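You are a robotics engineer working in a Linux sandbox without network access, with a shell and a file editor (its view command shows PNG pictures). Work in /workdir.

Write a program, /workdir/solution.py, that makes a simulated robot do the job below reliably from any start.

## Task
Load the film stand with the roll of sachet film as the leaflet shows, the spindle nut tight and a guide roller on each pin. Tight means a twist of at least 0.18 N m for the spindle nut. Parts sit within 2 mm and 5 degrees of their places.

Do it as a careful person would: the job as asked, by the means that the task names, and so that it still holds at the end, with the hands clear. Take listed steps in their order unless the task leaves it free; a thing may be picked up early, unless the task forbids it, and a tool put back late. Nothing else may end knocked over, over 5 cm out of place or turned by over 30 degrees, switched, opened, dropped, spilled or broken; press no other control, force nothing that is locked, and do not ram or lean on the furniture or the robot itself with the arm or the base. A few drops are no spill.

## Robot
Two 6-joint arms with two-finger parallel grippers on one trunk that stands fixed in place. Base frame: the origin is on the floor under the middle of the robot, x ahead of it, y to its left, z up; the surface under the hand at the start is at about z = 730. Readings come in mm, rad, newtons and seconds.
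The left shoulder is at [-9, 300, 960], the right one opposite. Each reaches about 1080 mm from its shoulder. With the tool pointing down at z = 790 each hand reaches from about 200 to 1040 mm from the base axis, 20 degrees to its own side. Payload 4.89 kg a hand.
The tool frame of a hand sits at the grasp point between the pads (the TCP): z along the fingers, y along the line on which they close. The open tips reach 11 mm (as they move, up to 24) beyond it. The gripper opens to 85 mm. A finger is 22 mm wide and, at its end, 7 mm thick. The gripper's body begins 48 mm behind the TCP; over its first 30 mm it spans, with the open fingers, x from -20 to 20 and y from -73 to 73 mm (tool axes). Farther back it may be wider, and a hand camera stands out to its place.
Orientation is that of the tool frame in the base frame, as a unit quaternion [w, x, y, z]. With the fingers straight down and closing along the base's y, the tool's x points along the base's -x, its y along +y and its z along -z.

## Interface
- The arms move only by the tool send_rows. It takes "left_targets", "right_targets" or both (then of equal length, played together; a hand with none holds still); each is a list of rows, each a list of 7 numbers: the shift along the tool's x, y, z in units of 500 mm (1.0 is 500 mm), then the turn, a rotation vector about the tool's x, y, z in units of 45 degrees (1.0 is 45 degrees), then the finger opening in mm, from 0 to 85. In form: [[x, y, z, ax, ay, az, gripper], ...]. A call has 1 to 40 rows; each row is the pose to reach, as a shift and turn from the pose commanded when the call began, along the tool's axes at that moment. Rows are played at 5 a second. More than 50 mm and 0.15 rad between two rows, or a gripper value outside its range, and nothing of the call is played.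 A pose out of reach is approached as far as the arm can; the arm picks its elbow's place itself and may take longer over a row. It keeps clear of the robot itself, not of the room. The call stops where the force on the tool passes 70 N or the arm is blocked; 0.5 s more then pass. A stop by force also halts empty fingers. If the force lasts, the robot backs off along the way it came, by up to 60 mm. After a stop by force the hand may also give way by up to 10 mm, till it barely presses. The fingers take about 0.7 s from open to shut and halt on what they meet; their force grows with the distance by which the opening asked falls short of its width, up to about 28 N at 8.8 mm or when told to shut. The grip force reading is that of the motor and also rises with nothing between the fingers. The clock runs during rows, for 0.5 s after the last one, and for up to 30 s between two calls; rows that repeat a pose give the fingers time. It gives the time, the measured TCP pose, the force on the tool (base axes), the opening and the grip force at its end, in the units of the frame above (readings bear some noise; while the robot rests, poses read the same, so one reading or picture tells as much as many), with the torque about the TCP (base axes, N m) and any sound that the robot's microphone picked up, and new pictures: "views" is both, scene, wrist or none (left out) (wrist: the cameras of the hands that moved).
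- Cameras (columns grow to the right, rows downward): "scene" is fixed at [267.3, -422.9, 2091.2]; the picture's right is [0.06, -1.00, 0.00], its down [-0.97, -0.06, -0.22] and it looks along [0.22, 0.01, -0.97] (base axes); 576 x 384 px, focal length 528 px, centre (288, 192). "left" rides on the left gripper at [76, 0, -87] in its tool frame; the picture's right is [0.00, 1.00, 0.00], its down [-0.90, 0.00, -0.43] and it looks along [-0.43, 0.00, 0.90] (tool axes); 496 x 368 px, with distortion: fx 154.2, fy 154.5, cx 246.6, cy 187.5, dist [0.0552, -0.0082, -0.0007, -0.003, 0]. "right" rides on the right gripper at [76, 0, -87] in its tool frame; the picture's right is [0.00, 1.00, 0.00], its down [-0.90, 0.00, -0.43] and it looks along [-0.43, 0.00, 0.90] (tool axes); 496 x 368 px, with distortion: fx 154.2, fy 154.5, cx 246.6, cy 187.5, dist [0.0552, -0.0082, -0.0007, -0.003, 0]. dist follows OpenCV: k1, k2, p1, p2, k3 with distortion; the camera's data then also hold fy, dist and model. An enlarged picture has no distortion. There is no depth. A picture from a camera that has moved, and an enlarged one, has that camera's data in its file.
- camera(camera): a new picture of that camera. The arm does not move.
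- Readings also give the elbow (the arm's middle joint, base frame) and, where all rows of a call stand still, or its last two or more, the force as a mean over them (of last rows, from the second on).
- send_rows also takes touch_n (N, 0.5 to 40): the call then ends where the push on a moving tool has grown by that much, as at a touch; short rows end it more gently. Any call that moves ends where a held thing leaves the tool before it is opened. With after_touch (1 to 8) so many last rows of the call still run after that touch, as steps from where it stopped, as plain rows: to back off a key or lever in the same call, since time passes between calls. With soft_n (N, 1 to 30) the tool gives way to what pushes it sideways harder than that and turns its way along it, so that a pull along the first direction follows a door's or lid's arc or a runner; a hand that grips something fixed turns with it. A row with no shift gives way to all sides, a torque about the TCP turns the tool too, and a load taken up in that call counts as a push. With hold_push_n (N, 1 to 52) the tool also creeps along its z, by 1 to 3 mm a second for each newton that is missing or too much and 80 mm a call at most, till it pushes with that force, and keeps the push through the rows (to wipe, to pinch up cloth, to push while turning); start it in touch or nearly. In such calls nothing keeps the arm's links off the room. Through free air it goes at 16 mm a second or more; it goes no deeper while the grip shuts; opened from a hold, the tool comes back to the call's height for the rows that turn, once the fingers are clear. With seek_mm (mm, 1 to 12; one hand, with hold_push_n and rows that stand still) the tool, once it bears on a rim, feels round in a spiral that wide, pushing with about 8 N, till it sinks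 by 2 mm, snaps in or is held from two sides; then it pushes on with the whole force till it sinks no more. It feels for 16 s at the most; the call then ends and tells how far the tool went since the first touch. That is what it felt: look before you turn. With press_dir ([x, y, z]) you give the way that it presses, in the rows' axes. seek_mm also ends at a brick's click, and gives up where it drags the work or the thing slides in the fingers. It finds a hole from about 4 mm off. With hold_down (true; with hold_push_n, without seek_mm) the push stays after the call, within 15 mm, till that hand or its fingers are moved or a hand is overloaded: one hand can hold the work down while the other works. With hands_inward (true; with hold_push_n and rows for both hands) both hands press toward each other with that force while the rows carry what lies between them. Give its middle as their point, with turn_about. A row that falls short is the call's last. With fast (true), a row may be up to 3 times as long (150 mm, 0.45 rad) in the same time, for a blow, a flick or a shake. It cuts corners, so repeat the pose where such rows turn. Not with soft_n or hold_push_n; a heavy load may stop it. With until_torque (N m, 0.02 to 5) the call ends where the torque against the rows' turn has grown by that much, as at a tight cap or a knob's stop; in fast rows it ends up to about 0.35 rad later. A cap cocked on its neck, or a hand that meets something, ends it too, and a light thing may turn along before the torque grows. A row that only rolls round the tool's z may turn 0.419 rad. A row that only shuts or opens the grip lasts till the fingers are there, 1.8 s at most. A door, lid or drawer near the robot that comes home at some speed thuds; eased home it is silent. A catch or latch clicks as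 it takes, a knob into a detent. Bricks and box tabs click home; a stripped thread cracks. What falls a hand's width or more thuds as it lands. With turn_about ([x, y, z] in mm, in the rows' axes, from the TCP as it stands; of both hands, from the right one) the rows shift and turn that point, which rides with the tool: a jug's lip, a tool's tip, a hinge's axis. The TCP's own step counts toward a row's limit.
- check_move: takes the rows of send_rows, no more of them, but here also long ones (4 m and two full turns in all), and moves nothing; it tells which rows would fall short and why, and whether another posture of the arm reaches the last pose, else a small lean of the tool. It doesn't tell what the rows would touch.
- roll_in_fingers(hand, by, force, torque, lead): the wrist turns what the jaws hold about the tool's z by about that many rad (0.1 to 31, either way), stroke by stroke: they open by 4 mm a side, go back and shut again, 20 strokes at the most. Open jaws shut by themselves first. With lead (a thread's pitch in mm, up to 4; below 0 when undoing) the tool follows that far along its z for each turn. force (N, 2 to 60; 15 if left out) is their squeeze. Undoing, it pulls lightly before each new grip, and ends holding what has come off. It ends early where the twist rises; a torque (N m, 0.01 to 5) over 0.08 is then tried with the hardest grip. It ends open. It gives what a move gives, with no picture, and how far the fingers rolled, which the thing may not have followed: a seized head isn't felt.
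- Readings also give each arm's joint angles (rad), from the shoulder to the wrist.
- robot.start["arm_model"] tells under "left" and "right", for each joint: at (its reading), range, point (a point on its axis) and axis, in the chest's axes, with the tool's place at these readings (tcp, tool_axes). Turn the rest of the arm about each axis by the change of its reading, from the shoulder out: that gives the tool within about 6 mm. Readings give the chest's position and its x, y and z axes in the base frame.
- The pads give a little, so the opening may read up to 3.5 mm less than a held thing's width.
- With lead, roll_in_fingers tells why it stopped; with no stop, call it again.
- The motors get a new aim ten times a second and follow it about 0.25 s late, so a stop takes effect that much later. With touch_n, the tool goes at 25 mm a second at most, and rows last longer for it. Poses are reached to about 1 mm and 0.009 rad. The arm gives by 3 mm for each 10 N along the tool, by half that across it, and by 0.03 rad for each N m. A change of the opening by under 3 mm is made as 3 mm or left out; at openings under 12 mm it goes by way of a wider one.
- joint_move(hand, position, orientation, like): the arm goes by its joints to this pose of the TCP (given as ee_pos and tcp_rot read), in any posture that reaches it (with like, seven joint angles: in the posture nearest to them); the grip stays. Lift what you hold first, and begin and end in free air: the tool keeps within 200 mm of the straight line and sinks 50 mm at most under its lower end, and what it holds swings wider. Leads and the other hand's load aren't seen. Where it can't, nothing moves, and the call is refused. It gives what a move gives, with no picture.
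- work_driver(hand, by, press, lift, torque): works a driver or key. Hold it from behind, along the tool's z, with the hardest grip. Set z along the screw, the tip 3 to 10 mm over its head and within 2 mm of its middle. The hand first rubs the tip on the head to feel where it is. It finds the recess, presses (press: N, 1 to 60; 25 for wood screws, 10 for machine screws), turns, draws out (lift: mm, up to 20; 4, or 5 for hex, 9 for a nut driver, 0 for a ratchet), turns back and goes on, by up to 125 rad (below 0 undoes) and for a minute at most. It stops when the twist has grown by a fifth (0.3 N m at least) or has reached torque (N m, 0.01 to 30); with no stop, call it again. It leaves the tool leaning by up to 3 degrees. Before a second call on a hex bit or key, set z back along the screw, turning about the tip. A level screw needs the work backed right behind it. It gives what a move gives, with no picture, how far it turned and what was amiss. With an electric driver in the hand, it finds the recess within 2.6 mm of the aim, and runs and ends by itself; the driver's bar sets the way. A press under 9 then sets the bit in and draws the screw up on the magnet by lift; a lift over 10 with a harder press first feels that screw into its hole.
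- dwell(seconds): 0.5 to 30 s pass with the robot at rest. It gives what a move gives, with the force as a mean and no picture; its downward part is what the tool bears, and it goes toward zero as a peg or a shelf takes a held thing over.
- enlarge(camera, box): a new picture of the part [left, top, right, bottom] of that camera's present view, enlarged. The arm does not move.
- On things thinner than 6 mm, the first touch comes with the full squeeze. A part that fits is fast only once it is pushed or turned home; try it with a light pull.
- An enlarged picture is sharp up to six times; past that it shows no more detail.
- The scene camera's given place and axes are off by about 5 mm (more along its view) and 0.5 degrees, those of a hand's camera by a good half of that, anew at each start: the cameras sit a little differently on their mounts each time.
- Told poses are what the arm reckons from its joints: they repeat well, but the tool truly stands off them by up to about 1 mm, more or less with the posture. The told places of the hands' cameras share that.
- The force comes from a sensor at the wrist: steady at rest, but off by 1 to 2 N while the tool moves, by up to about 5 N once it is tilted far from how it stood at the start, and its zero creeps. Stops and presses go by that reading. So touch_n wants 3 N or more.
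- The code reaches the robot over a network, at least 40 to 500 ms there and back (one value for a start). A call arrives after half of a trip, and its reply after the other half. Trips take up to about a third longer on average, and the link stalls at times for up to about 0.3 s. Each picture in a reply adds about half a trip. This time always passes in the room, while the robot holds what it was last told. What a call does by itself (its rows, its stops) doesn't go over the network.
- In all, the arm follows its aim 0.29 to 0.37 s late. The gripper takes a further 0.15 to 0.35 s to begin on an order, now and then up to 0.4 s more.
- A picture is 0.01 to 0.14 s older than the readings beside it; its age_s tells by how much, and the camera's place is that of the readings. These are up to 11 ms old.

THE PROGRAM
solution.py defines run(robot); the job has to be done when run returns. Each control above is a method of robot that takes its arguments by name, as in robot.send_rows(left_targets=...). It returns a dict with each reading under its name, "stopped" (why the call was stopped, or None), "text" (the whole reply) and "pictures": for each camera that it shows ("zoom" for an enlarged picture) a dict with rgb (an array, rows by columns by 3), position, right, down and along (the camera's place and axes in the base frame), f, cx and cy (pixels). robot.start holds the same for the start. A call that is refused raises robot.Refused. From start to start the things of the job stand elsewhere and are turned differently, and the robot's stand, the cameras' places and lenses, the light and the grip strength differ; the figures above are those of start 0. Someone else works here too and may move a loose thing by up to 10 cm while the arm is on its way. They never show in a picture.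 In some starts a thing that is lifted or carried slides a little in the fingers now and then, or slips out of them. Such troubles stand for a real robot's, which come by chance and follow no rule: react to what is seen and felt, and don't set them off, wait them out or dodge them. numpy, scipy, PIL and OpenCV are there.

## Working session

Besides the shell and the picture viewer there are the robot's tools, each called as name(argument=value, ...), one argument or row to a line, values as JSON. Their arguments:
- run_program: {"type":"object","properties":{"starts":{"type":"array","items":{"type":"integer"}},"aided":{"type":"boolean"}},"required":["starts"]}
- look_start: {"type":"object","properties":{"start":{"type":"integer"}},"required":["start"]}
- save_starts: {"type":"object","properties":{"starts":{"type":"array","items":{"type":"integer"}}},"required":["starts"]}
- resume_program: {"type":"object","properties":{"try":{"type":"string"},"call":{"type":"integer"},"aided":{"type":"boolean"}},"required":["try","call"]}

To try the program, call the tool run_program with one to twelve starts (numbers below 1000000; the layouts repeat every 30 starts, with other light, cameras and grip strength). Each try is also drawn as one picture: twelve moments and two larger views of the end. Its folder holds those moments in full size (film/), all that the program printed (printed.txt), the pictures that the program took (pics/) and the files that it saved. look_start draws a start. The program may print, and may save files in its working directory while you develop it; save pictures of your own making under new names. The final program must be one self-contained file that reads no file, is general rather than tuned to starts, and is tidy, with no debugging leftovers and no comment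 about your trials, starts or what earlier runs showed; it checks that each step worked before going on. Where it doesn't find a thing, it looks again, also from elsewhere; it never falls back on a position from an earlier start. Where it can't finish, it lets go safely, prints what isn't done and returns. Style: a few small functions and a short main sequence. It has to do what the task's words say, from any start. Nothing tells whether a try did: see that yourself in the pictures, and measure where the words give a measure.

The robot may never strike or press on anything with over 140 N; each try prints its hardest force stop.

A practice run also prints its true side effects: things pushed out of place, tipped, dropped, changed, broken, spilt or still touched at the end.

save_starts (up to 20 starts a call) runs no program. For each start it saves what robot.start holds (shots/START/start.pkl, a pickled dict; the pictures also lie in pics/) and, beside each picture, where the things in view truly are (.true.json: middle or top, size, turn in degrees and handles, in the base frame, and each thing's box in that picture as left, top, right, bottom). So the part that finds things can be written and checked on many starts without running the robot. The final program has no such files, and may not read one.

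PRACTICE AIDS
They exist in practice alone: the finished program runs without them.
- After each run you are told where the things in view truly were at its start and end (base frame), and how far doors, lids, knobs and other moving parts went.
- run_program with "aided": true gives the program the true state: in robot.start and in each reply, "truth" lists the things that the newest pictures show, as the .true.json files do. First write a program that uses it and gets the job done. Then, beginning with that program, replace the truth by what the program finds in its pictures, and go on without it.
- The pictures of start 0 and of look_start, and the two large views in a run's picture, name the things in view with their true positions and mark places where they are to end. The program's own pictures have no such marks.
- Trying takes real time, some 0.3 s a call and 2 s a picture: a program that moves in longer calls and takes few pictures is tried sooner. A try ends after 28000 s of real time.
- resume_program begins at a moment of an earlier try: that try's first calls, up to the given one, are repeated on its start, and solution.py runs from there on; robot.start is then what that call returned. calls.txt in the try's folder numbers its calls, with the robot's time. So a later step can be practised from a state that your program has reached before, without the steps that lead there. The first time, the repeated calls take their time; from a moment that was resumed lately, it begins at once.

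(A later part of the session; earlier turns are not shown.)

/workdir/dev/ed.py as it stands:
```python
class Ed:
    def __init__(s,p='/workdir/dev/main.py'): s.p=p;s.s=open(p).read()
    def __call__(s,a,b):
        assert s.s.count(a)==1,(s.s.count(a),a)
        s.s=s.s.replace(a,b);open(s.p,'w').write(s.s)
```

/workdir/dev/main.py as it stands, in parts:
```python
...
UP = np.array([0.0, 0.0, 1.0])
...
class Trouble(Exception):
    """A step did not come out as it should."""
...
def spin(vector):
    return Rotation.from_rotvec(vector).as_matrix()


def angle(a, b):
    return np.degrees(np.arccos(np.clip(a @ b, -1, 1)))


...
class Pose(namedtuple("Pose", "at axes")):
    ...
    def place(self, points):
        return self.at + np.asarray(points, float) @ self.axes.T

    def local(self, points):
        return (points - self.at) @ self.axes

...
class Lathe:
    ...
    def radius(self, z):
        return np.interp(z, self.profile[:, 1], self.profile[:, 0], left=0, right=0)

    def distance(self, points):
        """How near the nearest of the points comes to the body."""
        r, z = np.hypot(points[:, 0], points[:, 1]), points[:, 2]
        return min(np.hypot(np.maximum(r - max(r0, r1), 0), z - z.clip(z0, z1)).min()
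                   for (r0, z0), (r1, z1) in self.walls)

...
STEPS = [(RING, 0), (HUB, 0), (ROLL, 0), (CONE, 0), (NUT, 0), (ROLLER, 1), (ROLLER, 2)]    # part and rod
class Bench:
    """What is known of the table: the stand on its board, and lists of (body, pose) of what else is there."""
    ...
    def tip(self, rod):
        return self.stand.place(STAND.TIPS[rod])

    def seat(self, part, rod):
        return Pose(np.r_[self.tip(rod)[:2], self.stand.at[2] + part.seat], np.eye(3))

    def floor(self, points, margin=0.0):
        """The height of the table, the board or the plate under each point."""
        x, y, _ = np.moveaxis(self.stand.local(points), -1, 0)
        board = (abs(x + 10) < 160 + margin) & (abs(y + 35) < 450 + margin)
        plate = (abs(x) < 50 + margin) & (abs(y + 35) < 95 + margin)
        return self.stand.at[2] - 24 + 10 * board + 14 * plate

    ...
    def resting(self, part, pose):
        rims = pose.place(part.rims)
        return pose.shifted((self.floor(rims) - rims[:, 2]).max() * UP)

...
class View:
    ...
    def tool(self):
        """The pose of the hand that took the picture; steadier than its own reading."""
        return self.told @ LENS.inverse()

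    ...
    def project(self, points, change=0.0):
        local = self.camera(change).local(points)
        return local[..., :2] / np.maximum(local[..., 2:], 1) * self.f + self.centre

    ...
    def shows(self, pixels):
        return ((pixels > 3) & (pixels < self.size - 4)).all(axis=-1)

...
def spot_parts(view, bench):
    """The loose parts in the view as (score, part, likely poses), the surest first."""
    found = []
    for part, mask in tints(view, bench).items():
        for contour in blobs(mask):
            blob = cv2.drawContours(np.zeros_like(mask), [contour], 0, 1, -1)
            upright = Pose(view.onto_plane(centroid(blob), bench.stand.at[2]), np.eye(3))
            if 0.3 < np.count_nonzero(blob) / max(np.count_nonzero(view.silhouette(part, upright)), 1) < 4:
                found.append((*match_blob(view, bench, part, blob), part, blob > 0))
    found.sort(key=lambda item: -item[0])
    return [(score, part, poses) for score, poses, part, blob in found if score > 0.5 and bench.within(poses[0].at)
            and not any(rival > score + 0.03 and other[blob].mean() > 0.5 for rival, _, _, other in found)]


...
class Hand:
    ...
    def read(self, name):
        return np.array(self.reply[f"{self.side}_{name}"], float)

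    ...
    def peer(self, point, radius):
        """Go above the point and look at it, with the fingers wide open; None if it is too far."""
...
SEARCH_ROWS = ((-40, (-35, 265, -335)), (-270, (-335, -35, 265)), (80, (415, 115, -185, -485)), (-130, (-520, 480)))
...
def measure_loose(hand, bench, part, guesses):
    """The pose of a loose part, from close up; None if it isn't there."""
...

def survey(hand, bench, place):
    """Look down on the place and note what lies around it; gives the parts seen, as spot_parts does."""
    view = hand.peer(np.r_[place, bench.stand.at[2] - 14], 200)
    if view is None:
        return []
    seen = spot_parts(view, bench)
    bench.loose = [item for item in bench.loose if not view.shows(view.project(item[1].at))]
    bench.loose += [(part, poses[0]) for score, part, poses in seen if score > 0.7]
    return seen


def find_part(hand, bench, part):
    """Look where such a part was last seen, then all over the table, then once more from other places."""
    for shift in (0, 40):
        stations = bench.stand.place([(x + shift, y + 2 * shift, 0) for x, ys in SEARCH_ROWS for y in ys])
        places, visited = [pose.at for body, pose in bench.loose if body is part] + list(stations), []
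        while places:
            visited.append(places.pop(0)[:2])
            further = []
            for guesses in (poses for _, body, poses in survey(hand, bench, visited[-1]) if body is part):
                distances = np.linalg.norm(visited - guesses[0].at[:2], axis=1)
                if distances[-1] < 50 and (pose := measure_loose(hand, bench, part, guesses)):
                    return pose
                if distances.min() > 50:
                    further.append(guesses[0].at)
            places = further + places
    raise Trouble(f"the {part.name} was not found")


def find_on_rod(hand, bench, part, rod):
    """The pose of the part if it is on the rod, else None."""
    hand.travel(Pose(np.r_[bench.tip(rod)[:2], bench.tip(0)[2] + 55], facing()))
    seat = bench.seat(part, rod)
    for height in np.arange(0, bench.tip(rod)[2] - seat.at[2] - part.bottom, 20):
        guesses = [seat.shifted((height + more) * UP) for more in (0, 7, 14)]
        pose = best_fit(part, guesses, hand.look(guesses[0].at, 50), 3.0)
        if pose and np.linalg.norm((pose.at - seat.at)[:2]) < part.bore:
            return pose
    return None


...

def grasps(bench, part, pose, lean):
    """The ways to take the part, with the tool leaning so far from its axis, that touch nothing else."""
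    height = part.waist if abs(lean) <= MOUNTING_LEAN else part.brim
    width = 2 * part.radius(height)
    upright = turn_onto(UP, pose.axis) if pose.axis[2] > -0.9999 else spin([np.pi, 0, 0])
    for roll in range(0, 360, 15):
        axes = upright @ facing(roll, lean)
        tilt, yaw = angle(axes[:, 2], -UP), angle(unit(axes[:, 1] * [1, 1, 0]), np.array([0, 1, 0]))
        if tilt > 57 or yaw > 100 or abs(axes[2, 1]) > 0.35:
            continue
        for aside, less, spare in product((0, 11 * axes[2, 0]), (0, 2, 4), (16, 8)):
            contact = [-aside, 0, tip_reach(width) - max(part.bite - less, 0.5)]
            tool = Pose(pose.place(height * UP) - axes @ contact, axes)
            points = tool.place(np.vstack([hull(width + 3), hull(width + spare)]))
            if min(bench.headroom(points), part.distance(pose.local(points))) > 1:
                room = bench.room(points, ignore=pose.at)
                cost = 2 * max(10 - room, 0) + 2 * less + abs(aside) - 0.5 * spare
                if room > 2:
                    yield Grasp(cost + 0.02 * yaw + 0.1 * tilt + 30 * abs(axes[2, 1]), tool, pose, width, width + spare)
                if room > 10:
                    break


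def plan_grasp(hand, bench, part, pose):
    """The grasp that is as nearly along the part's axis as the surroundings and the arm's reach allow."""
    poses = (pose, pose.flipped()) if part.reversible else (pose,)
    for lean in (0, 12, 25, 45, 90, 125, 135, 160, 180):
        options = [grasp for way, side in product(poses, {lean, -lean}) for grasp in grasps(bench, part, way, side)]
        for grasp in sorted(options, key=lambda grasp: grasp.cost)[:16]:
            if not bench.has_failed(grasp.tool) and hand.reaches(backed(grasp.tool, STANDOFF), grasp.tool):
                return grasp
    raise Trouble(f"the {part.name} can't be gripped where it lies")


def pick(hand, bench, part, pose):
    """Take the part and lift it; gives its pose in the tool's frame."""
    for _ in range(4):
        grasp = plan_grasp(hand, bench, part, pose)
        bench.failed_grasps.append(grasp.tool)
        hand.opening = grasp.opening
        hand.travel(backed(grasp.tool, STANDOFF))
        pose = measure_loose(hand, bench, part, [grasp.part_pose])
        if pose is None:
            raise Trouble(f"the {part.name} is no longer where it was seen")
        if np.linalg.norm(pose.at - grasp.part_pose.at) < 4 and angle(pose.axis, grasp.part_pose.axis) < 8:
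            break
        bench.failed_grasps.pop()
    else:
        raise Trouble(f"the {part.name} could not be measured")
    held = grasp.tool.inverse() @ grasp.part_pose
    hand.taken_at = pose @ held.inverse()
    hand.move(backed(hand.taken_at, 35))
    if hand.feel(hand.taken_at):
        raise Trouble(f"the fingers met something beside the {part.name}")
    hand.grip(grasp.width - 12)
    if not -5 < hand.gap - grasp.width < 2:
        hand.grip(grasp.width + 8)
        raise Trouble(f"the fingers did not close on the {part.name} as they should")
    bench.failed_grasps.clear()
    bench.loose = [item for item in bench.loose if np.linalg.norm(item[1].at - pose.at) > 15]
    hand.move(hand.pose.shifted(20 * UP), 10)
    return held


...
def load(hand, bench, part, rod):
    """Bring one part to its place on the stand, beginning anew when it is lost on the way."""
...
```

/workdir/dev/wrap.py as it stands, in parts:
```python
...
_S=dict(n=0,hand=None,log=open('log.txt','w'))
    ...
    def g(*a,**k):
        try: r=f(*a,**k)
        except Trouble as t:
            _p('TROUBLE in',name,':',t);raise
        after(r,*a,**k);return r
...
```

View /workdir/dev/m.png

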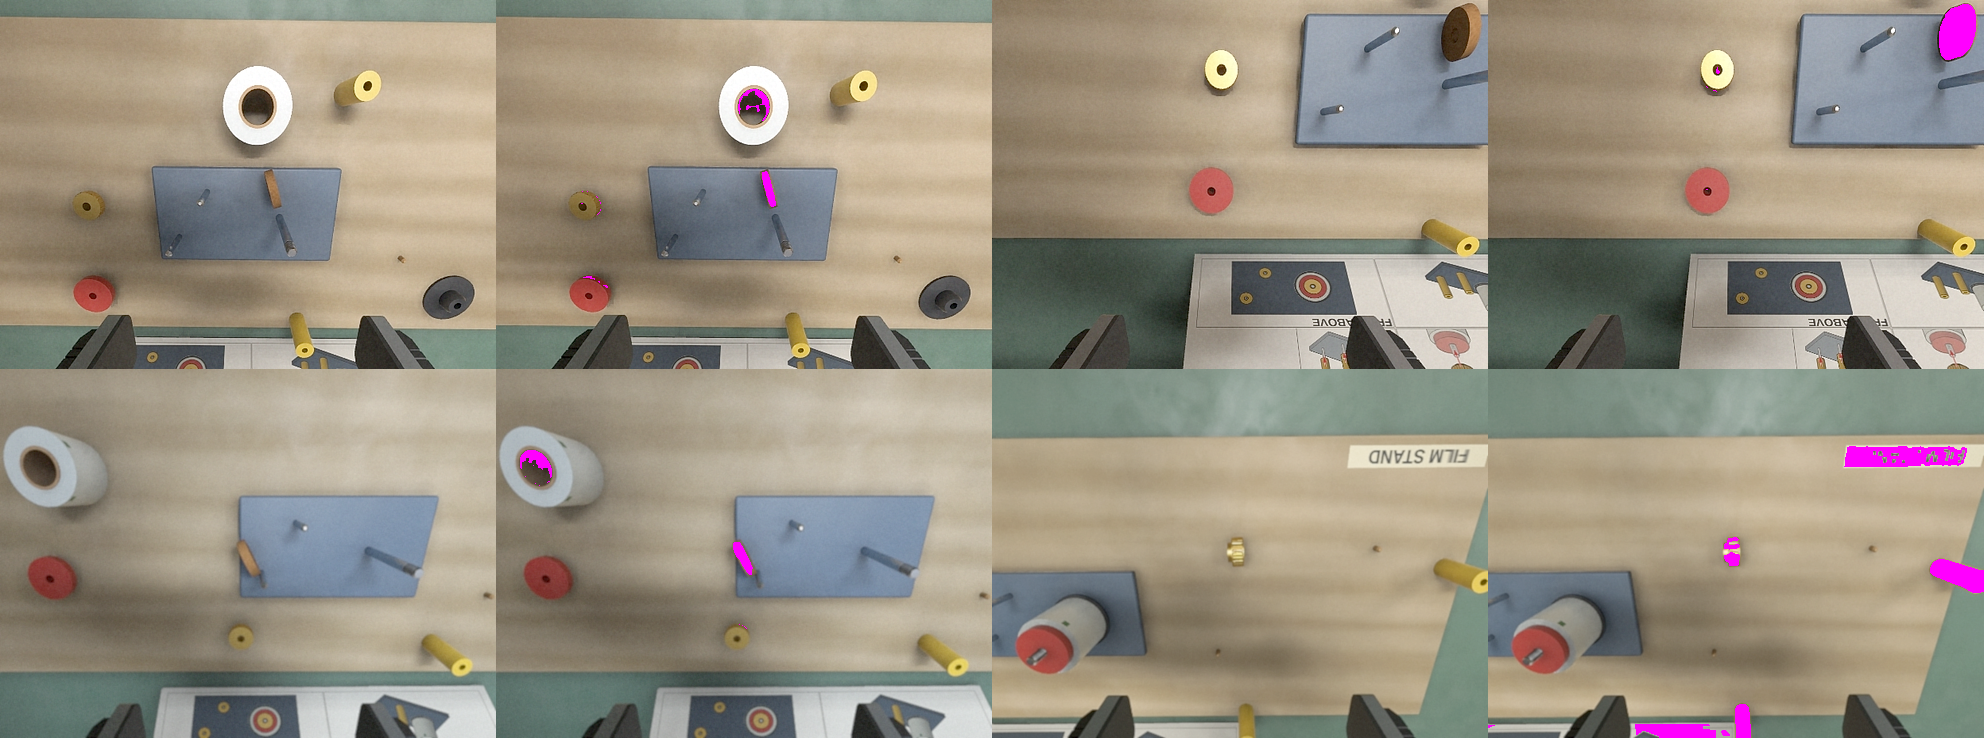

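```bash
cd /workdir && python3 - <<'E'
import sys;sys.path.insert(0,'dev')
from ed import Ed
rep=Ed()
rep("            if 0.3 < np.count_nonzero(blob)","            if 0.2 < np.count_nonzero(blob)")
s=rep.s
a=s.index('def survey');b=s.index('def find_on_rod')
rep(s[a:b],'''def survey(hand, bench, place):
    """Look down on the place and note what lies around it; gives each part seen with its likely poses."""
    view = hand.peer(np.r_[place[:2], bench.stand.at[2] - 14], 200)
    if view is None:
        return []
    seen = spot_parts(view, bench)
    bench.loose = [item for item in bench.loose if not view.shows(view.project(item[1].at))]
    bench.loose += [(part, poses[0]) for score, part, poses in seen if score > 0.7]
    return [(part, poses) for _, part, poses in seen]


def find_part(hand, bench, part):
    """Look where such a part was last seen, then all over the table, then once more from other places."""
    for shift in (0, 40):
        stations = [bench.stand.place([x + shift, y + 2 * shift, 0]) for x, ys in SEARCH_ROWS for y in ys]
        leads, visited = [[pose] for body, pose in bench.loose if body is part], []
        while leads or stations:
            lead = leads.pop(0) if leads else None
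            visited.append(lead[0].at if lead else stations.pop(0))
            seen = survey(hand, bench, visited[-1])
            if lead and all(np.linalg.norm(poses[0].at - lead[0].at) > 30 for _, poses in seen):
                seen.append((part, lead))    # on its edge, a part hardly shows from straight above
            further = []
            for guesses in (poses for body, poses in seen if body is part):
                distances = np.linalg.norm((visited - guesses[0].at)[:, :2], axis=1)
                if distances[-1] < 50 and (pose := measure_loose(hand, bench, part, guesses)):
                    return pose
                if distances.min() > 50:
                    further.append(guesses)
            leads = further + leads
    raise Trouble(f"the {part.name} was not found")


''')
E
cat > dev/resume_tail.py <<'E'

# dev only: go on from a moment of an earlier try
def run(robot):
    hand=Hand(robot,"right");_S['hand']=hand
    hand.fix=np.r_[RES['fix']]
    bench=Bench(Pose(*RES['stand']))
    for part,rod in STEPS[:RES['k']]: bench.fixed.append((part,bench.seat(part,rod)))
    hand.opening=hand.gap
    part,rod=STEPS[RES['k']]
    try:
        find_on_rod(hand,bench,part,rod);load(hand,bench,part,rod);print('ok')
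    except Trouble as t: print(t)
E
cat > dev/mkres.py <<'E'
import sys,glob,pickle,re
d=glob.glob('runs/%s_start%s'%(sys.argv[1],sys.argv[2]))[0]
pic,fix,stand,fx=pickle.load(open(sorted(glob.glob(d+'/sp_*.pkl'))[-1],'rb'))
t=[float(l[1:6]) for l in open(d+'/log.txt') if 'TESTDROP' in l][-1]
call=[int(l.split()[0]) for l in open(d+'/calls.txt') if float(l.split()[1])<=t+.5][-1]
open('solution.py','w').write(open('dev/main.py').read()+open('dev/wrap.py').read()+'\nRES=dict(fix=%r,stand=(np.array(%r),np.array(%r)),k=%d)\n'%(fix.tolist(),stand[0].tolist(),stand[1].tolist(),len(fx))+open('dev/resume_tail.py').read())
print(d,call)
E
python3 dev/mkres.py 028 143
```

```text
runs/028_start143 59
```

resume_program(
  try="028_start143",
  call=59,
)

```text
start 143: the program ran to its end; ended at 183 s after 138 calls; force stops 0; side effects: none; picture: runs/029_start143/film.png
truly, at the start (base frame, mm): cork brake ring middle [486.0, 23.0, 744.0], turned 123.0 degrees; flanged hub middle [737.0, -110.0, 750.0], turned -85.0 degrees; film roll middle [535.0, -352.0, 771.0], turned -159.0 degrees; clamping cone middle [728.0, -537.0, 750.0], turned 31.0 degrees; guide roller middle [771.0, -294.0, 771.0], turned -14.0 degrees; guide roller middle [520.0, -269.0, 771.0], turned 50.0 degrees; spindle nut middle [625.0, -525.0, 748.0], turned -113.0 degrees; film stand base middle [635.0, -360.0, 798.0], turned -90.0 degrees; film stand work board middle [625.0, -360.0, 741.0], turned -90.0 degrees
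truly, at the end (base frame, mm): cork brake ring middle [603.0, -335.0, 772.0], turned -163.0 degrees; flanged hub middle [737.0, -110.0, 750.0], turned -85.0 degrees; film roll middle [535.0, -352.0, 771.0], turned -159.0 degrees; clamping cone middle [728.0, -537.0, 750.0], turned 31.0 degrees; guide roller middle [771.0, -294.0, 771.0], turned -14.0 degrees; guide roller middle [520.0, -269.0, 771.0], turned 50.0 degrees; spindle nut middle [625.0, -525.0, 748.0], turned -113.0 degrees; film stand base middle [635.0, -360.0, 798.0], turned -90.0 degrees; film stand work board middle [625.0, -360.0, 741.0], turned -90.0 degrees; film stand leaflet middle [901.0, -351.0, 863.0], turned -90.0 degrees; kitchen scale tare button middle [564.0, 445.0, 779.0], slid to -0.0 (shut 0.0, open 2.0); kitchen scale middle [650.0, 500.0, 769.0], turned -90.0 degrees
truly, parts that move: kitchen scale tare button slides from 0 (shut) to 2 (open) mm: -0 at the start, -0 to -0 on the way, -0 at the end
the brake ring can't be gripped where it lies
```

```bash
cd /workdir && grep -v None $(ls -d runs/*_start143 | tail -1)/log.txt | cut -c1-220; python3 dev/mkres.py 028 150;  python3 dev/mkres.py 028 149; python3 dev/mkres.py 020 144;python3 dev/mkres.py 019 137; python3 dev/mkres.py 019 138
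```

```text
[   87]    survey#7 nut 1.02 [ 626 -526  748] t0; roll 1.02 [ 535 -352  771] t0; roller 0.99 [ 773 -294  771] t0; cone 0.97 [ 728 -538  750] t0; roller 0.94 [ 520 -269  771] t0; hub 0.93 [ 738 -110  750] t0; ring 0.63 [ 
[   87]    fit#8 brake ring [ 602.9 -335.1  771.7] tilt 89.3 agr 0.91 d [-0.7 -0.  -0. ]
[   87] TROUBLE in plan_grasp : the brake ring can't be gripped where it lies
[   87] TROUBLE in pick : the brake ring can't be gripped where it lies
[   99]    survey#15 roll 1.01 [ 535 -352  771] t0; nut 1.01 [ 626 -526  748] t0; cone 0.98 [ 728 -538  750] t0; roller 0.98 [ 773 -294  771] t0; roller 0.94 [ 520 -269  771] t0; hub 0.93 [ 738 -110  750] t0; ring 0.63 [
[   99]    fit#16 brake ring [ 602.9 -335.   771.8] tilt 90.7 agr 0.95 d [-0.3  0.1  0.1]
[   99] TROUBLE in plan_grasp : the brake ring can't be gripped where it lies
[   99] TROUBLE in pick : the brake ring can't be gripped where it lies
[  112]    survey#23 roll 1.02 [ 535 -352  771] t0; nut 1.01 [ 626 -526  748] t0; roller 0.99 [ 772 -294  771] t0; cone 0.94 [ 727 -538  750] t0; roller 0.94 [ 520 -269  771] t0; hub 0.93 [ 738 -110  750] t0; ring 0.66 [
[  112]    fit#24 brake ring [ 602.9 -335.2  771.6] tilt 90.7 agr 0.90 d [-0.2  0.3 -0.1]
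[  112] TROUBLE in plan_grasp : the brake ring can't be gripped where it lies
[  112] TROUBLE in pick : the brake ring can't be gripped where it lies
[  124]    survey#31 nut 1.02 [ 626 -526  748] t0; roll 1.02 [ 535 -352  771] t0; cone 1.00 [ 728 -538  750] t0; roller 0.98 [ 773 -294  771] t0; roller 0.94 [ 520 -269  771] t0; hub 0.94 [ 738 -110  750] t0; ring 0.65 [
[  124]    fit#32 brake ring [ 602.8 -334.9  772.3] tilt 91.0 agr 0.90 d [-0.6  0.1  0.6]
[  124] TROUBLE in plan_grasp : the brake ring can't be gripped where it lies
[  124] TROUBLE in pick : the brake ring can't be gripped where it lies
[  137]    survey#39 roll 1.02 [ 535 -352  771] t0; cone 1.02 [ 728 -538  750] t0; nut 1.01 [ 626 -526  748] t0; roller 0.98 [ 773 -294  771] t0; roller 0.94 [ 520 -269  771] t0; hub 0.93 [ 738 -110  750] t0; ring 0.63 [
[  137]    fit#40 brake ring [ 602.8 -335.   772. ] tilt 90.8 agr 0.95 d [-0.4  0.1  0.3]
[  137] TROUBLE in plan_grasp : the brake ring can't be gripped where it lies
[  137] TROUBLE in pick : the brake ring can't be gripped where it lies
[  149]    survey#47 roll 1.02 [ 535 -352  771] t0; nut 1.01 [ 626 -526  748] t0; roller 0.99 [ 772 -294  771] t0; cone 0.97 [ 728 -539  750] t0; roller 0.94 [ 520 -269  771] t0; hub 0.92 [ 738 -110  750] t0; ring 0.63 [
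[  149]    fit#48 brake ring [ 603.  -335.1  772.1] tilt 90.8 agr 0.95 d [-0.3  0.3  0.4]
[  149] TROUBLE in plan_grasp : the brake ring can't be gripped where it lies
[  149] TROUBLE in pick : the brake ring can't be gripped where it lies
[  161]    survey#55 roll 1.02 [ 535 -352  771] t0; nut 1.01 [ 626 -526  748] t0; roller 0.98 [ 773 -294  771] t0; cone 0.97 [ 729 -539  750] t0; roller 0.94 [ 520 -269  771] t0; hub 0.93 [ 738 -110  750] t0; ring 0.63 [
[  161]    fit#56 brake ring [ 602.7 -335.1  772. ] tilt 89.3 agr 0.94 d [-0.5  0.1  0.3]
[  161] TROUBLE in plan_grasp : the brake ring can't be gripped where it lies
[  161] TROUBLE in pick : the brake ring can't be gripped where it lies
[  174]    survey#63 roll 1.02 [ 535 -352  771] t0; nut 1.01 [ 626 -526  748] t0; cone 1.00 [ 728 -538  750] t0; roller 0.99 [ 773 -294  771] t0; hub 0.93 [ 738 -110  750] t0; roller 0.93 [ 520 -269  771] t0; ring 0.64 [
[  174]    fit#64 brake ring [ 602.8 -335.1  772.3] tilt 90.7 agr 0.97 d [-0.7  0.1  0.6]
[  174] TROUBLE in plan_grasp : the brake ring can't be gripped where it lies
[  174] TROUBLE in pick : the brake ring can't be gripped where it lies
[  180] TROUBLE in load : the brake ring can't be gripped where it lies
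runs/028_start150 55
runs/028_start149 317
runs/020_start144 112
runs/019_start137 196
runs/019_start138 219
```

```bash
cd /workdir && cat > dev/mc.py <<'E'
import sys,time,numpy as np
sys.path.insert(0,'dev')
from multiprocessing import Pool
from main import *
class H:
    def reaches(s,*a): return True
def cases(k,tilt,n=40):
    rng=np.random.default_rng(k*1000+tilt);part,rod=STEPS[k]
    bench=Bench(Pose(np.array([635,-375,754.]),np.eye(3)))
    for p,r in STEPS[:k]: bench.fixed.append((p,bench.seat(p,r)))
    out=[]
    while len(out)<n:
        at=bench.tip(rod)+[*rng.normal(0,45,2),0]
        pose=bench.resting(part,Pose(at,spin(rng.uniform(0,6.28)*UP)@spin([0,np.radians(tilt),0])))
        if np.ptp(bench.floor(pose.place(part.rims)))>0 and bench.floor(pose.at)<750: continue
        inner=pose.place(np.vstack([part.rims*[f,f,g] for f in (1,.7,.4,0) for g in (1,.5,0)]))
        if min(b.distance(q.local(inner)) for b,q in bench.fixed)>1: out.append(pose)
    return bench,part,out
def f(a):
    bench,part,poses=cases(*a);r=[]
    for pose in poses:
        try: g=plan_grasp(H(),bench,part,pose);r.append(angle(g.tool.axis,-g.part_pose.axis)>60)
        except Trouble: r.append(2)
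    return part.name,a,np.bincount(r,minlength=3)
A=[(0,0),(0,90),(1,0),(1,140),(1,180),(2,0),(2,90),(3,0),(3,47),(3,180),(4,0),(4,90),(4,180),(5,90),(6,90)]
if __name__=='__main__':
    with Pool(2) as P:
        for r in P.imap(f,A): print(r)
E
time python3 dev/mc.py
```

```text
('brake ring', (0, 0), array([40,  0,  0]))
('brake ring', (0, 90), array([29,  7,  4]))
('flanged hub', (1, 0), array([40,  0,  0]))
('flanged hub', (1, 140), array([ 0, 40,  0]))
('flanged hub', (1, 180), array([ 0, 40,  0]))
('film roll', (2, 0), array([40,  0,  0]))
('film roll', (2, 90), array([35,  3,  2]))
('clamping cone', (3, 0), array([40,  0,  0]))
('clamping cone', (3, 47), array([35,  3,  2]))
('clamping cone', (3, 180), array([ 0, 40,  0]))
('spindle nut', (4, 0), array([40,  0,  0]))
('spindle nut', (4, 90), array([16, 15,  9]))
('spindle nut', (4, 180), array([ 0, 38,  2]))
('guide roller', (5, 90), array([22,  8, 10]))
('guide roller', (6, 90), array([28,  2, 10]))
real	1m44.249s
user	3m16.781s
sys	0m0.537s
```

```bash
cd /workdir && cat > dev/mc2.py <<'E'
import sys,time,numpy as np,types
sys.path.insert(0,'dev')
from multiprocessing import Pool
import main as M, mc
from main import *
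src=open('dev/main.py').read();code=src[src.index('def grasps'):src.index('def pick')]
V={'base':[],
 'ends':[("def grasps(bench, part, pose, lean):","def grasps(bench, part, pose, lean, end=False):"),("    width = 2 * part.radius(height)","    if end: height=24\n    width = 2 * part.radius(height)"),("for way, side in product(poses, {lean, -lean}) for grasp in grasps(bench, part, way, side)","for way, side, e in product(poses, {lean, -lean},{False,part.top>20}) for grasp in grasps(bench, part, way, side,e)")],
 'leans':[("(0, 12, 25, 45, 90, 125, 135, 160, 180)","(0, 12, 25, 45, 58, 90, 72, 108, 125, 135, 160, 180)")],
 'roll':[("abs(axes[2, 1]) > 0.35","abs(axes[2, 1]) > 0.7")],
 'yaw':[("yaw > 100","yaw > 165")],
 'spare':[("(16, 8))","(16, 8, 5))"),("room > 2:","room > 1:")],
}
V['all']=sum(V.values(),[]);V['ends+leans+roll']=V['ends']+V['leans']+V['roll']
def build(name):
    c=code
    for a,b in V[name]: assert a in c,a;c=c.replace(a,b)
    g=dict(vars(M));exec(c,g);return g['plan_grasp']
def f(a):
    bench,part,poses=mc.cases(*a);out={}
    def bad(pg,poses):
        r=[]
        for pose in poses:
            try: pg(mc.H(),bench,part,pose)
            except Trouble: r.append(pose)
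        return r
    poses=bad(build('base'),poses)
    return part.name,a,len(poses),{n:len(bad(build(n),poses)) for n in V if n!='base'}
if __name__=='__main__':
    with Pool(2) as P:
        for r in P.imap(f,[(0,90),(2,90),(3,47),(4,90),(4,180),(5,90),(6,90)]): print(r,flush=True)
E
time python3 dev/mc2.py
```

```text
('brake ring', (0, 90), 4, {'ends': 4, 'leans': 4, 'roll': 4, 'yaw': 4, 'spare': 4, 'all': 4, 'ends+leans+roll': 4})
('film roll', (2, 90), 2, {'ends': 0, 'leans': 1, 'roll': 1, 'yaw': 2, 'spare': 2, 'all': 0, 'ends+leans+roll': 0})
('clamping cone', (3, 47), 2, {'ends': 2, 'leans': 1, 'roll': 2, 'yaw': 2, 'spare': 2, 'all': 0, 'ends+leans+roll': 1})
('spindle nut', (4, 90), 9, {'ends': 9, 'leans': 8, 'roll': 5, 'yaw': 9, 'spare': 8, 'all': 3, 'ends+leans+roll': 5})
('spindle nut', (4, 180), 2, {'ends': 2, 'leans': 2, 'roll': 2, 'yaw': 2, 'spare': 1, 'all': 1, 'ends+leans+roll': 2})
('guide roller', (5, 90), 10, {'ends': 5, 'leans': 5, 'roll': 9, 'yaw': 10, 'spare': 8, 'all': 0, 'ends+leans+roll': 2})
('guide roller', (6, 90), 10, {'ends': 5, 'leans': 8, 'roll': 10, 'yaw': 10, 'spare': 10, 'all': 1, 'ends+leans+roll': 3})
real	3m41.160s
user	6m30.090s
sys	0m1.168s
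```

```bash
cd /workdir && wc -l dev/main.py && sed -n 1,330p dev/main.py
```

```text
874 dev/main.py
"""Load the film stand: brake ring, hub, film roll, cone and nut on the spindle, a guide roller on each pin.

The right hand does the work. It measures the stand and the parts by fitting their outlines to the pictures
of its camera. Lengths are in mm and places are in the base frame, unless said otherwise.
"""
from collections import namedtuple
from contextlib import suppress
from functools import lru_cache
from itertools import product

import cv2
import numpy as np
from scipy.spatial.transform import Rotation

UP = np.array([0.0, 0.0, 1.0])
PLATE_HEIGHT = 754.0    # roughly, until the hand has touched the stand
CRUISE = 945.0          # at this height of the TCP, a held part passes over everything on the table
STANDOFF = 45.0         # from this far back the hand looks at a part before it takes it
MOUNTING_LEAN = 60      # degrees: a part gripped farther than this from its axis has to be turned over first
NUT_TORQUE = 0.25       # N m
NUT_PITCH = 1.25


class Trouble(Exception):
    """A step did not come out as it should."""


# ---------------------------------------------------------------- geometry

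def unit(v):
    return v / np.maximum(np.linalg.norm(v, axis=-1, keepdims=True), 1e-9)


def spin(vector):
    return Rotation.from_rotvec(vector).as_matrix()


def angle(a, b):
    return np.degrees(np.arccos(np.clip(a @ b, -1, 1)))


def turn_onto(a, b, limit=180.0):
    """The shortest turn from direction a towards b, by no more than limit degrees."""
    return spin(unit(np.cross(a, b)) * np.radians(min(angle(a, b), limit)))


def facing(yaw=0.0, lean=0.0):
    """Tool axes with the fingers down, leaning about the line on which they close, turned about the vertical."""
    return spin(np.radians(yaw) * UP) @ spin([0, np.pi - np.radians(lean), 0])


class Pose(namedtuple("Pose", "at axes")):
    def __matmul__(self, other):
        return Pose(self.place(other.at), self.axes @ other.axes)

    def place(self, points):
        return self.at + np.asarray(points, float) @ self.axes.T

    def local(self, points):
        return (points - self.at) @ self.axes

    def inverse(self):
        return Pose(-self.at @ self.axes, self.axes.T)

    def shifted(self, by):
        return Pose(self.at + by, self.axes)

    def flipped(self):
        return Pose(self.at, self.axes * [1, -1, -1])

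    @property
    def axis(self):
        return self.axes[:, 2]


# ---------------------------------------------------------------- the things

class Lathe:
    """A round body, given by its profile of (radius, height) from the bottom up and the radius of its bore."""

    def __init__(self, profile, bore=0.0):
        self.profile, self.bore = np.array(profile, float), bore
        self.bottom, self.top = self.profile[[0, -1], 1]
        self.walls = [(low, high) for low, high in zip(profile, profile[1:]) if high[1] > low[1]]
        circles = profile + ([(bore, self.bottom), (bore, self.top)] if bore else [])
        r, z, a = np.array([(r, z, a) for r, z in circles
                            for a in np.linspace(0, 2 * np.pi, int(np.clip(3 * r, 24, 64)), endpoint=False)]).T
        self.rims = np.c_[r * np.cos(a), r * np.sin(a), z]
        self.rim_tangents = np.c_[-np.sin(a), np.cos(a), 0 * a]

    def radius(self, z):
        return np.interp(z, self.profile[:, 1], self.profile[:, 0], left=0, right=0)

    def distance(self, points):
        """How near the nearest of the points comes to the body."""
        r, z = np.hypot(points[:, 0], points[:, 1]), points[:, 2]
        return min(np.hypot(np.maximum(r - max(r0, r1), 0), z - z.clip(z0, z1)).min()
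                   for (r0, z0), (r1, z1) in self.walls)

    def edges(self, eye):
        """Points and tangents of the rims and flanks that show from the eye."""
        points, tangents = [self.rims], [self.rim_tangents]
        for (r0, z0), (r1, z1) in self.walls:
            cosine = (r0 + (r1 - r0) * (eye[2] - z0) / (z1 - z0)) / (np.hypot(*eye[:2]) + 1e-9)
            if abs(cosine) < 1:
                count = max(2, int((z1 - z0) / 2.5))
                for a in np.arctan2(eye[1], eye[0]) + np.array([-1, 1]) * np.arccos(cosine):
                    low, high = (np.array([r * np.cos(a), r * np.sin(a), z]) for r, z in ((r0, z0), (r1, z1)))
                    points.append(low + np.outer((np.arange(count) + 0.5) / count, high - low))
                    tangents.append(np.tile(high - low, (count, 1)))
        points, tangents = np.vstack(points), np.vstack(tangents)
        sight = points[:, None] + np.geomspace(0.3, 80, 24)[:, None] * unit(eye - points)[:, None]
        r = np.hypot(sight[..., 0], sight[..., 1])
        seen = ~((r < self.radius(sight[..., 2]) - 0.03) & (r > self.bore + 0.03)).any(axis=1)
        return points[seen], tangents[seen]


class Part(Lathe):
    """It is gripped at the height waist, bite deep in the fingers; its middle ends seat above the plate.

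    To be turned over, it is gripped at the height brim, where it is widest.
    """

    def __init__(self, name, profile, bore, waist, bite, seat):
        super().__init__(profile, bore)
        self.name, self.waist, self.bite, self.seat = name, waist, bite, seat
        self.width = 2 * self.radius(waist)
        self.brim = np.mean(max(self.walls), axis=0)[1]
        self.reversible = np.allclose(self.profile[::-1] * [1, -1], self.profile)


class Stand:
    """The plate with the spindle and the two pins, measured from the foot of the spindle."""
    CORNERS = np.array([[-50, -130, 0], [50, -130, 0], [50, 60, 0], [-50, 60, 0]], float)
    BEVEL = 1.5
    TIPS = np.array([[0, 0, 102], [-26, -75, 54], [22, -107, 54]], float)
    RODS = [Lathe([(4, -102), (4, -2.5), (3, 0)])] + 2 * [Lathe([(3, -54), (3, -2.5), (1.2, 0)])]
    PEGS = np.array([[50, 145, -2], [-70, 315, -2]], float)
    PEG = Lathe([(3, -12), (3, 0)])

    def edges(self, eye):
        """Points and tangents of the rods' outlines and of the plate's far edges."""
        points, tangents = [], []
        for tip, rod in zip(self.TIPS, self.RODS):
            p, t = rod.edges(eye - tip)
            keep = p[:, 2] > rod.bottom + 8
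            points.append(p[keep] + tip)
            tangents.append(t[keep])
        for a, b in zip(self.CORNERS, np.roll(self.CORNERS, -1, axis=0)):
            outward = np.cross(unit(b - a), UP)
            if (eye - a) @ outward < 0:
                bevel = self.BEVEL * (unit(np.cross(b - a, eye - a)) - outward - UP)
                points.append(a + bevel + np.outer(np.linspace(0.06, 0.94, 30), b - a))
                tangents.append(np.tile(b - a, (30, 1)))
        return np.vstack(points), np.vstack(tangents)


STAND = Stand()
RING = Part("brake ring", [(18, -4), (18, 4)], 4.3, waist=0.5, bite=3, seat=4)
HUB = Part("flanged hub", [(30, -10.5), (30, -6.5), (12.3, -6.5), (12.3, 5.5), (10, 10.5)], 4.3,
           waist=0, bite=5, seat=18.5)
ROLL = Part("film roll", [(15, -31), (15, -30), (27, -30), (27, 30), (15, 30), (15, 31)], 12.6,
            waist=8, bite=5, seat=43)
CONE = Part("clamping cone", [(10, -10.5), (12.3, -5.5), (12.3, 0.5), (22, 0.5), (22, 10.5)], 4.3,
            waist=6, bite=3, seat=73.5)
NUT = Part("spindle nut", [(9, -8), (9, -4), (14, -4), (14, 8)], 4.3, waist=1.5, bite=5, seat=92)
ROLLER = Part("guide roller", [(10, -31), (10, 31)], 3.3, waist=10, bite=5, seat=31)
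STEPS = [(RING, 0), (HUB, 0), (ROLL, 0), (CONE, 0), (NUT, 0), (ROLLER, 1), (ROLLER, 2)]    # part and rod


class Bench:
    """What is known of the table: the stand on its board, and lists of (body, pose) of what else is there."""

    def __init__(self, stand):
        self.stand, self.loose, self.failed_grasps = stand, [], []
        bodies = zip(STAND.RODS + 2 * [STAND.PEG], stand.place([*STAND.TIPS, *STAND.PEGS]))
        self.fixed = [(body, Pose(at, np.eye(3))) for body, at in bodies]

    def tip(self, rod):
        return self.stand.place(STAND.TIPS[rod])

    def seat(self, part, rod):
        return Pose(np.r_[self.tip(rod)[:2], self.stand.at[2] + part.seat], np.eye(3))

    def floor(self, points, margin=0.0):
        """The height of the table, the board or the plate under each point."""
        x, y, _ = np.moveaxis(self.stand.local(points), -1, 0)
        board = (abs(x + 10) < 160 + margin) & (abs(y + 35) < 450 + margin)
        plate = (abs(x) < 50 + margin) & (abs(y + 35) < 95 + margin)
        return self.stand.at[2] - 24 + 10 * board + 14 * plate

    def within(self, point):
        """Whether the point lies over the table, in front of the leaflet and a hand's width from the wall."""
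        x, y, _ = self.stand.local(point)
        return -430 < x < 165 and abs(y) < 620

    def resting(self, part, pose):
        rims = pose.place(part.rims)
        return pose.shifted((self.floor(rims) - rims[:, 2]).max() * UP)

    def has_failed(self, tool):
        return any(np.linalg.norm(tool.at - other.at) < 8 and np.linalg.norm(tool.axes - other.axes) < 0.2
                   for other in self.failed_grasps)

    def headroom(self, points):
        return (points[:, 2] - self.floor(points, 2.0)).min()

    def room(self, points, ignore=None):
        """How near the points come to the leaflet, the side wall and the bodies, but for a loose one at ignore."""
        x, y, z = self.stand.local(points).T
        others = [item for item in self.loose if ignore is None or np.linalg.norm(item[1].at - ignore) > 15]
        return min((175 + 0.5 * z - x).min(), (720 + y).min(),
                   *(body.distance(pose.local(points)) for body, pose in self.fixed + others))


# ---------------------------------------------------------------- measuring in pictures

LENS = Pose(np.array([76.3, 0.0, -87.9]), spin([0, -0.4447, 0]) @ spin(np.pi / 2 * UP))    # in the tool's frame
PART_SLACK = np.r_[3, 3, 3, 0.1, 0.1, 0, np.zeros(6)]
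STAND_SLACK = np.r_[3, 3, 0, 0, 0, 0.02, 3, 3, 3, 0.005, 0.005, 0.005]


class View:
    """An undistorted picture; fix is the shift and turn from the told camera pose to the true one."""

    def __init__(self, picture, fix=np.zeros(6)):
        axes = Rotation.from_matrix([picture["right"], picture["down"], picture["along"]]).as_matrix()
        self.told, self.fix = Pose(np.array(picture["position"], float), axes.T), fix
        self.f, self.centre = picture["f"], np.array([picture["cx"], picture["cy"]]) - 0.5
        self.rgb = picture["rgb"].astype(np.float32)
        self.size = np.array(self.rgb.shape[1::-1])
        self.tone = cv2.GaussianBlur(np.sqrt(self.rgb + 8), (0, 0), 0.8)
        self.light = np.log(cv2.GaussianBlur(self.rgb, (0, 0), 0.8) + 5)

    @property
    def tool(self):
        """The pose of the hand that took the picture; steadier than its own reading."""
        return self.told @ LENS.inverse()

    def camera(self, change=0.0):
        fix = self.fix + change
        return self.told @ Pose(fix[:3], spin(fix[3:]))

    def project(self, points, change=0.0):
        local = self.camera(change).local(points)
        return local[..., :2] / np.maximum(local[..., 2:], 1) * self.f + self.centre

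    def onto_plane(self, pixels, height):
        camera = self.camera()
        rays = np.concatenate([(pixels - self.centre) / self.f, np.ones_like(pixels[..., :1])], -1) @ camera.axes.T
        return camera.at + rays * (height - camera.at[2]) / np.minimum(rays[..., 2:], -0.05)

    def shows(self, pixels):
        return ((pixels > 3) & (pixels < self.size - 4)).all(axis=-1)

    def silhouette(self, body, pose):
        a = np.linspace(0, 2 * np.pi, 20, endpoint=False)
        r, z = body.profile.T[..., None]
        rims = self.project(pose.place(np.stack([r * np.cos(a), r * np.sin(a), z + 0 * a], -1)))
        mask = np.zeros(self.rgb.shape[:2], np.uint8)
        for pair in zip(rims, rims[1:]):
            cv2.fillConvexPoly(mask, cv2.convexHull((4 * np.vstack(pair)).clip(-2e4, 2e4).astype(np.int32)), 1, shift=2)
        return mask

    def outline(self, shape, pose):
        """The shape's edge points that lie in the picture, with their pixels and the edges' normals there."""
        points, tangents = shape.edges(pose.local(self.camera().at))
        pixels = self.project(pose.place(points))
        along = unit(self.project(pose.place(points + 0.01 * unit(tangents))) - pixels)
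        inside = self.shows(pixels)
        return points[inside], pixels[inside], along[inside, ::-1] * [1, -1]

    def snap(self, pixels, normals, reach):
        """How far along each normal the picture's edge lies, and a weight for how clear it is."""
        if not len(pixels):
            return np.zeros(0), np.zeros(0)
        steps = np.arange(-reach - 1, reach + 1.01, 0.5)
        lines = (pixels[:, None] + steps[:, None] * normals[:, None]).astype(np.float32)
        along = (normals[:, None, ::-1] * [1, -1]).astype(np.float32)
        profile = np.mean([cv2.remap(self.tone, lines + aside * along, None, cv2.INTER_LINEAR, None, cv2.BORDER_REPLICATE)
                           for aside in (-1.5, 0, 1.5)], axis=0)
        slope, steps = np.linalg.norm(profile[:, 2:] - profile[:, :-2], axis=2), steps[1:-1]
        best = np.argmax((slope * np.exp(-0.5 * (steps / reach) ** 2))[:, 1:-1], axis=1) + 1
        before, peak, after = (slope[np.arange(len(best)), best + k] for k in (-1, 0, 1))
        found = (peak >= before) & (peak >= after)
        offsets = steps[best] + found * 0.25 * (before - after) / np.minimum(before - 2 * peak + after, -1e-6)
        return offsets, found * np.clip(peak / 0.5, 0, 1) ** 2


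def agreement(shape, pose, view):
    """The share of the outline that lies on edges of the picture."""
    _, pixels, normals = view.outline(shape, pose)
    offsets, weights = view.snap(pixels, normals, 3)
    return np.sum(weights * (np.abs(offsets) < 1.3)) / max(len(pixels), 40)


def slide(shape, pose, view, span):
    """Shift the pose across the line of sight, by up to span, to where its outline best lies on edges."""
    _, pixels, normals = view.outline(shape, pose)
    if not len(pixels):
        return pose
    scale = view.f / view.camera().local(pose.at)[2]
    stride = max(1.5, span * scale / 20)
    blurred = cv2.GaussianBlur(view.tone, (0, 0), 0.5 * stride)
    gx, gy = (cv2.Sobel(blurred, -1, *order) * stride / 8 for order in ((1, 0), (0, 1)))
    xx, xy, yy = (gx * gx).sum(2), (gx * gy).sum(2), (gy * gy).sum(2)
    field = np.dstack([xx - yy, 2 * xy]) / (xx + yy + 0.3)[..., None]
    shifts = np.array(list(product(np.arange(-span * scale, span * scale + 1e-6, stride), repeat=2)))
    values = cv2.remap(field, (shifts[:, None] + pixels).astype(np.float32), None, cv2.INTER_LINEAR)
    scores = np.sum(values * np.c_[normals[:, 0] ** 2 - normals[:, 1] ** 2, 2 * normals.prod(axis=1)], axis=(1, 2))
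    return pose.shifted(view.camera().axes[:, :2] @ shifts[scores.argmax()] / scale)


def refine(shape, pose, views, reaches, slack):
    """Draw the outline onto the nearest edges; slack tells how freely the pose and the cameras' fix may change."""
    free = np.diag(slack)[slack > 0]
    for reach in reaches:
        marks = [(view, *view.outline(shape, pose)) for view in views]
        offsets, weights = np.hstack([view.snap(pixels, normals, reach) for view, _, pixels, normals in marks])

        def moved(change):
            return Pose(pose.at + change[:3], pose.axes @ spin(change[3:6]))

        def shifts(change):
            return np.hstack([((view.project(moved(change).place(points), change[6:]) - pixels) * normals).sum(1)
                              for view, points, pixels, normals in marks])

        jacobian = np.array([shifts(1e-3 * way) / 1e-3 for way in free]).T
        step, damping = np.zeros(len(free)), (0.5 * reach) ** 2 * np.eye(len(free))
        for _ in range(8):
```

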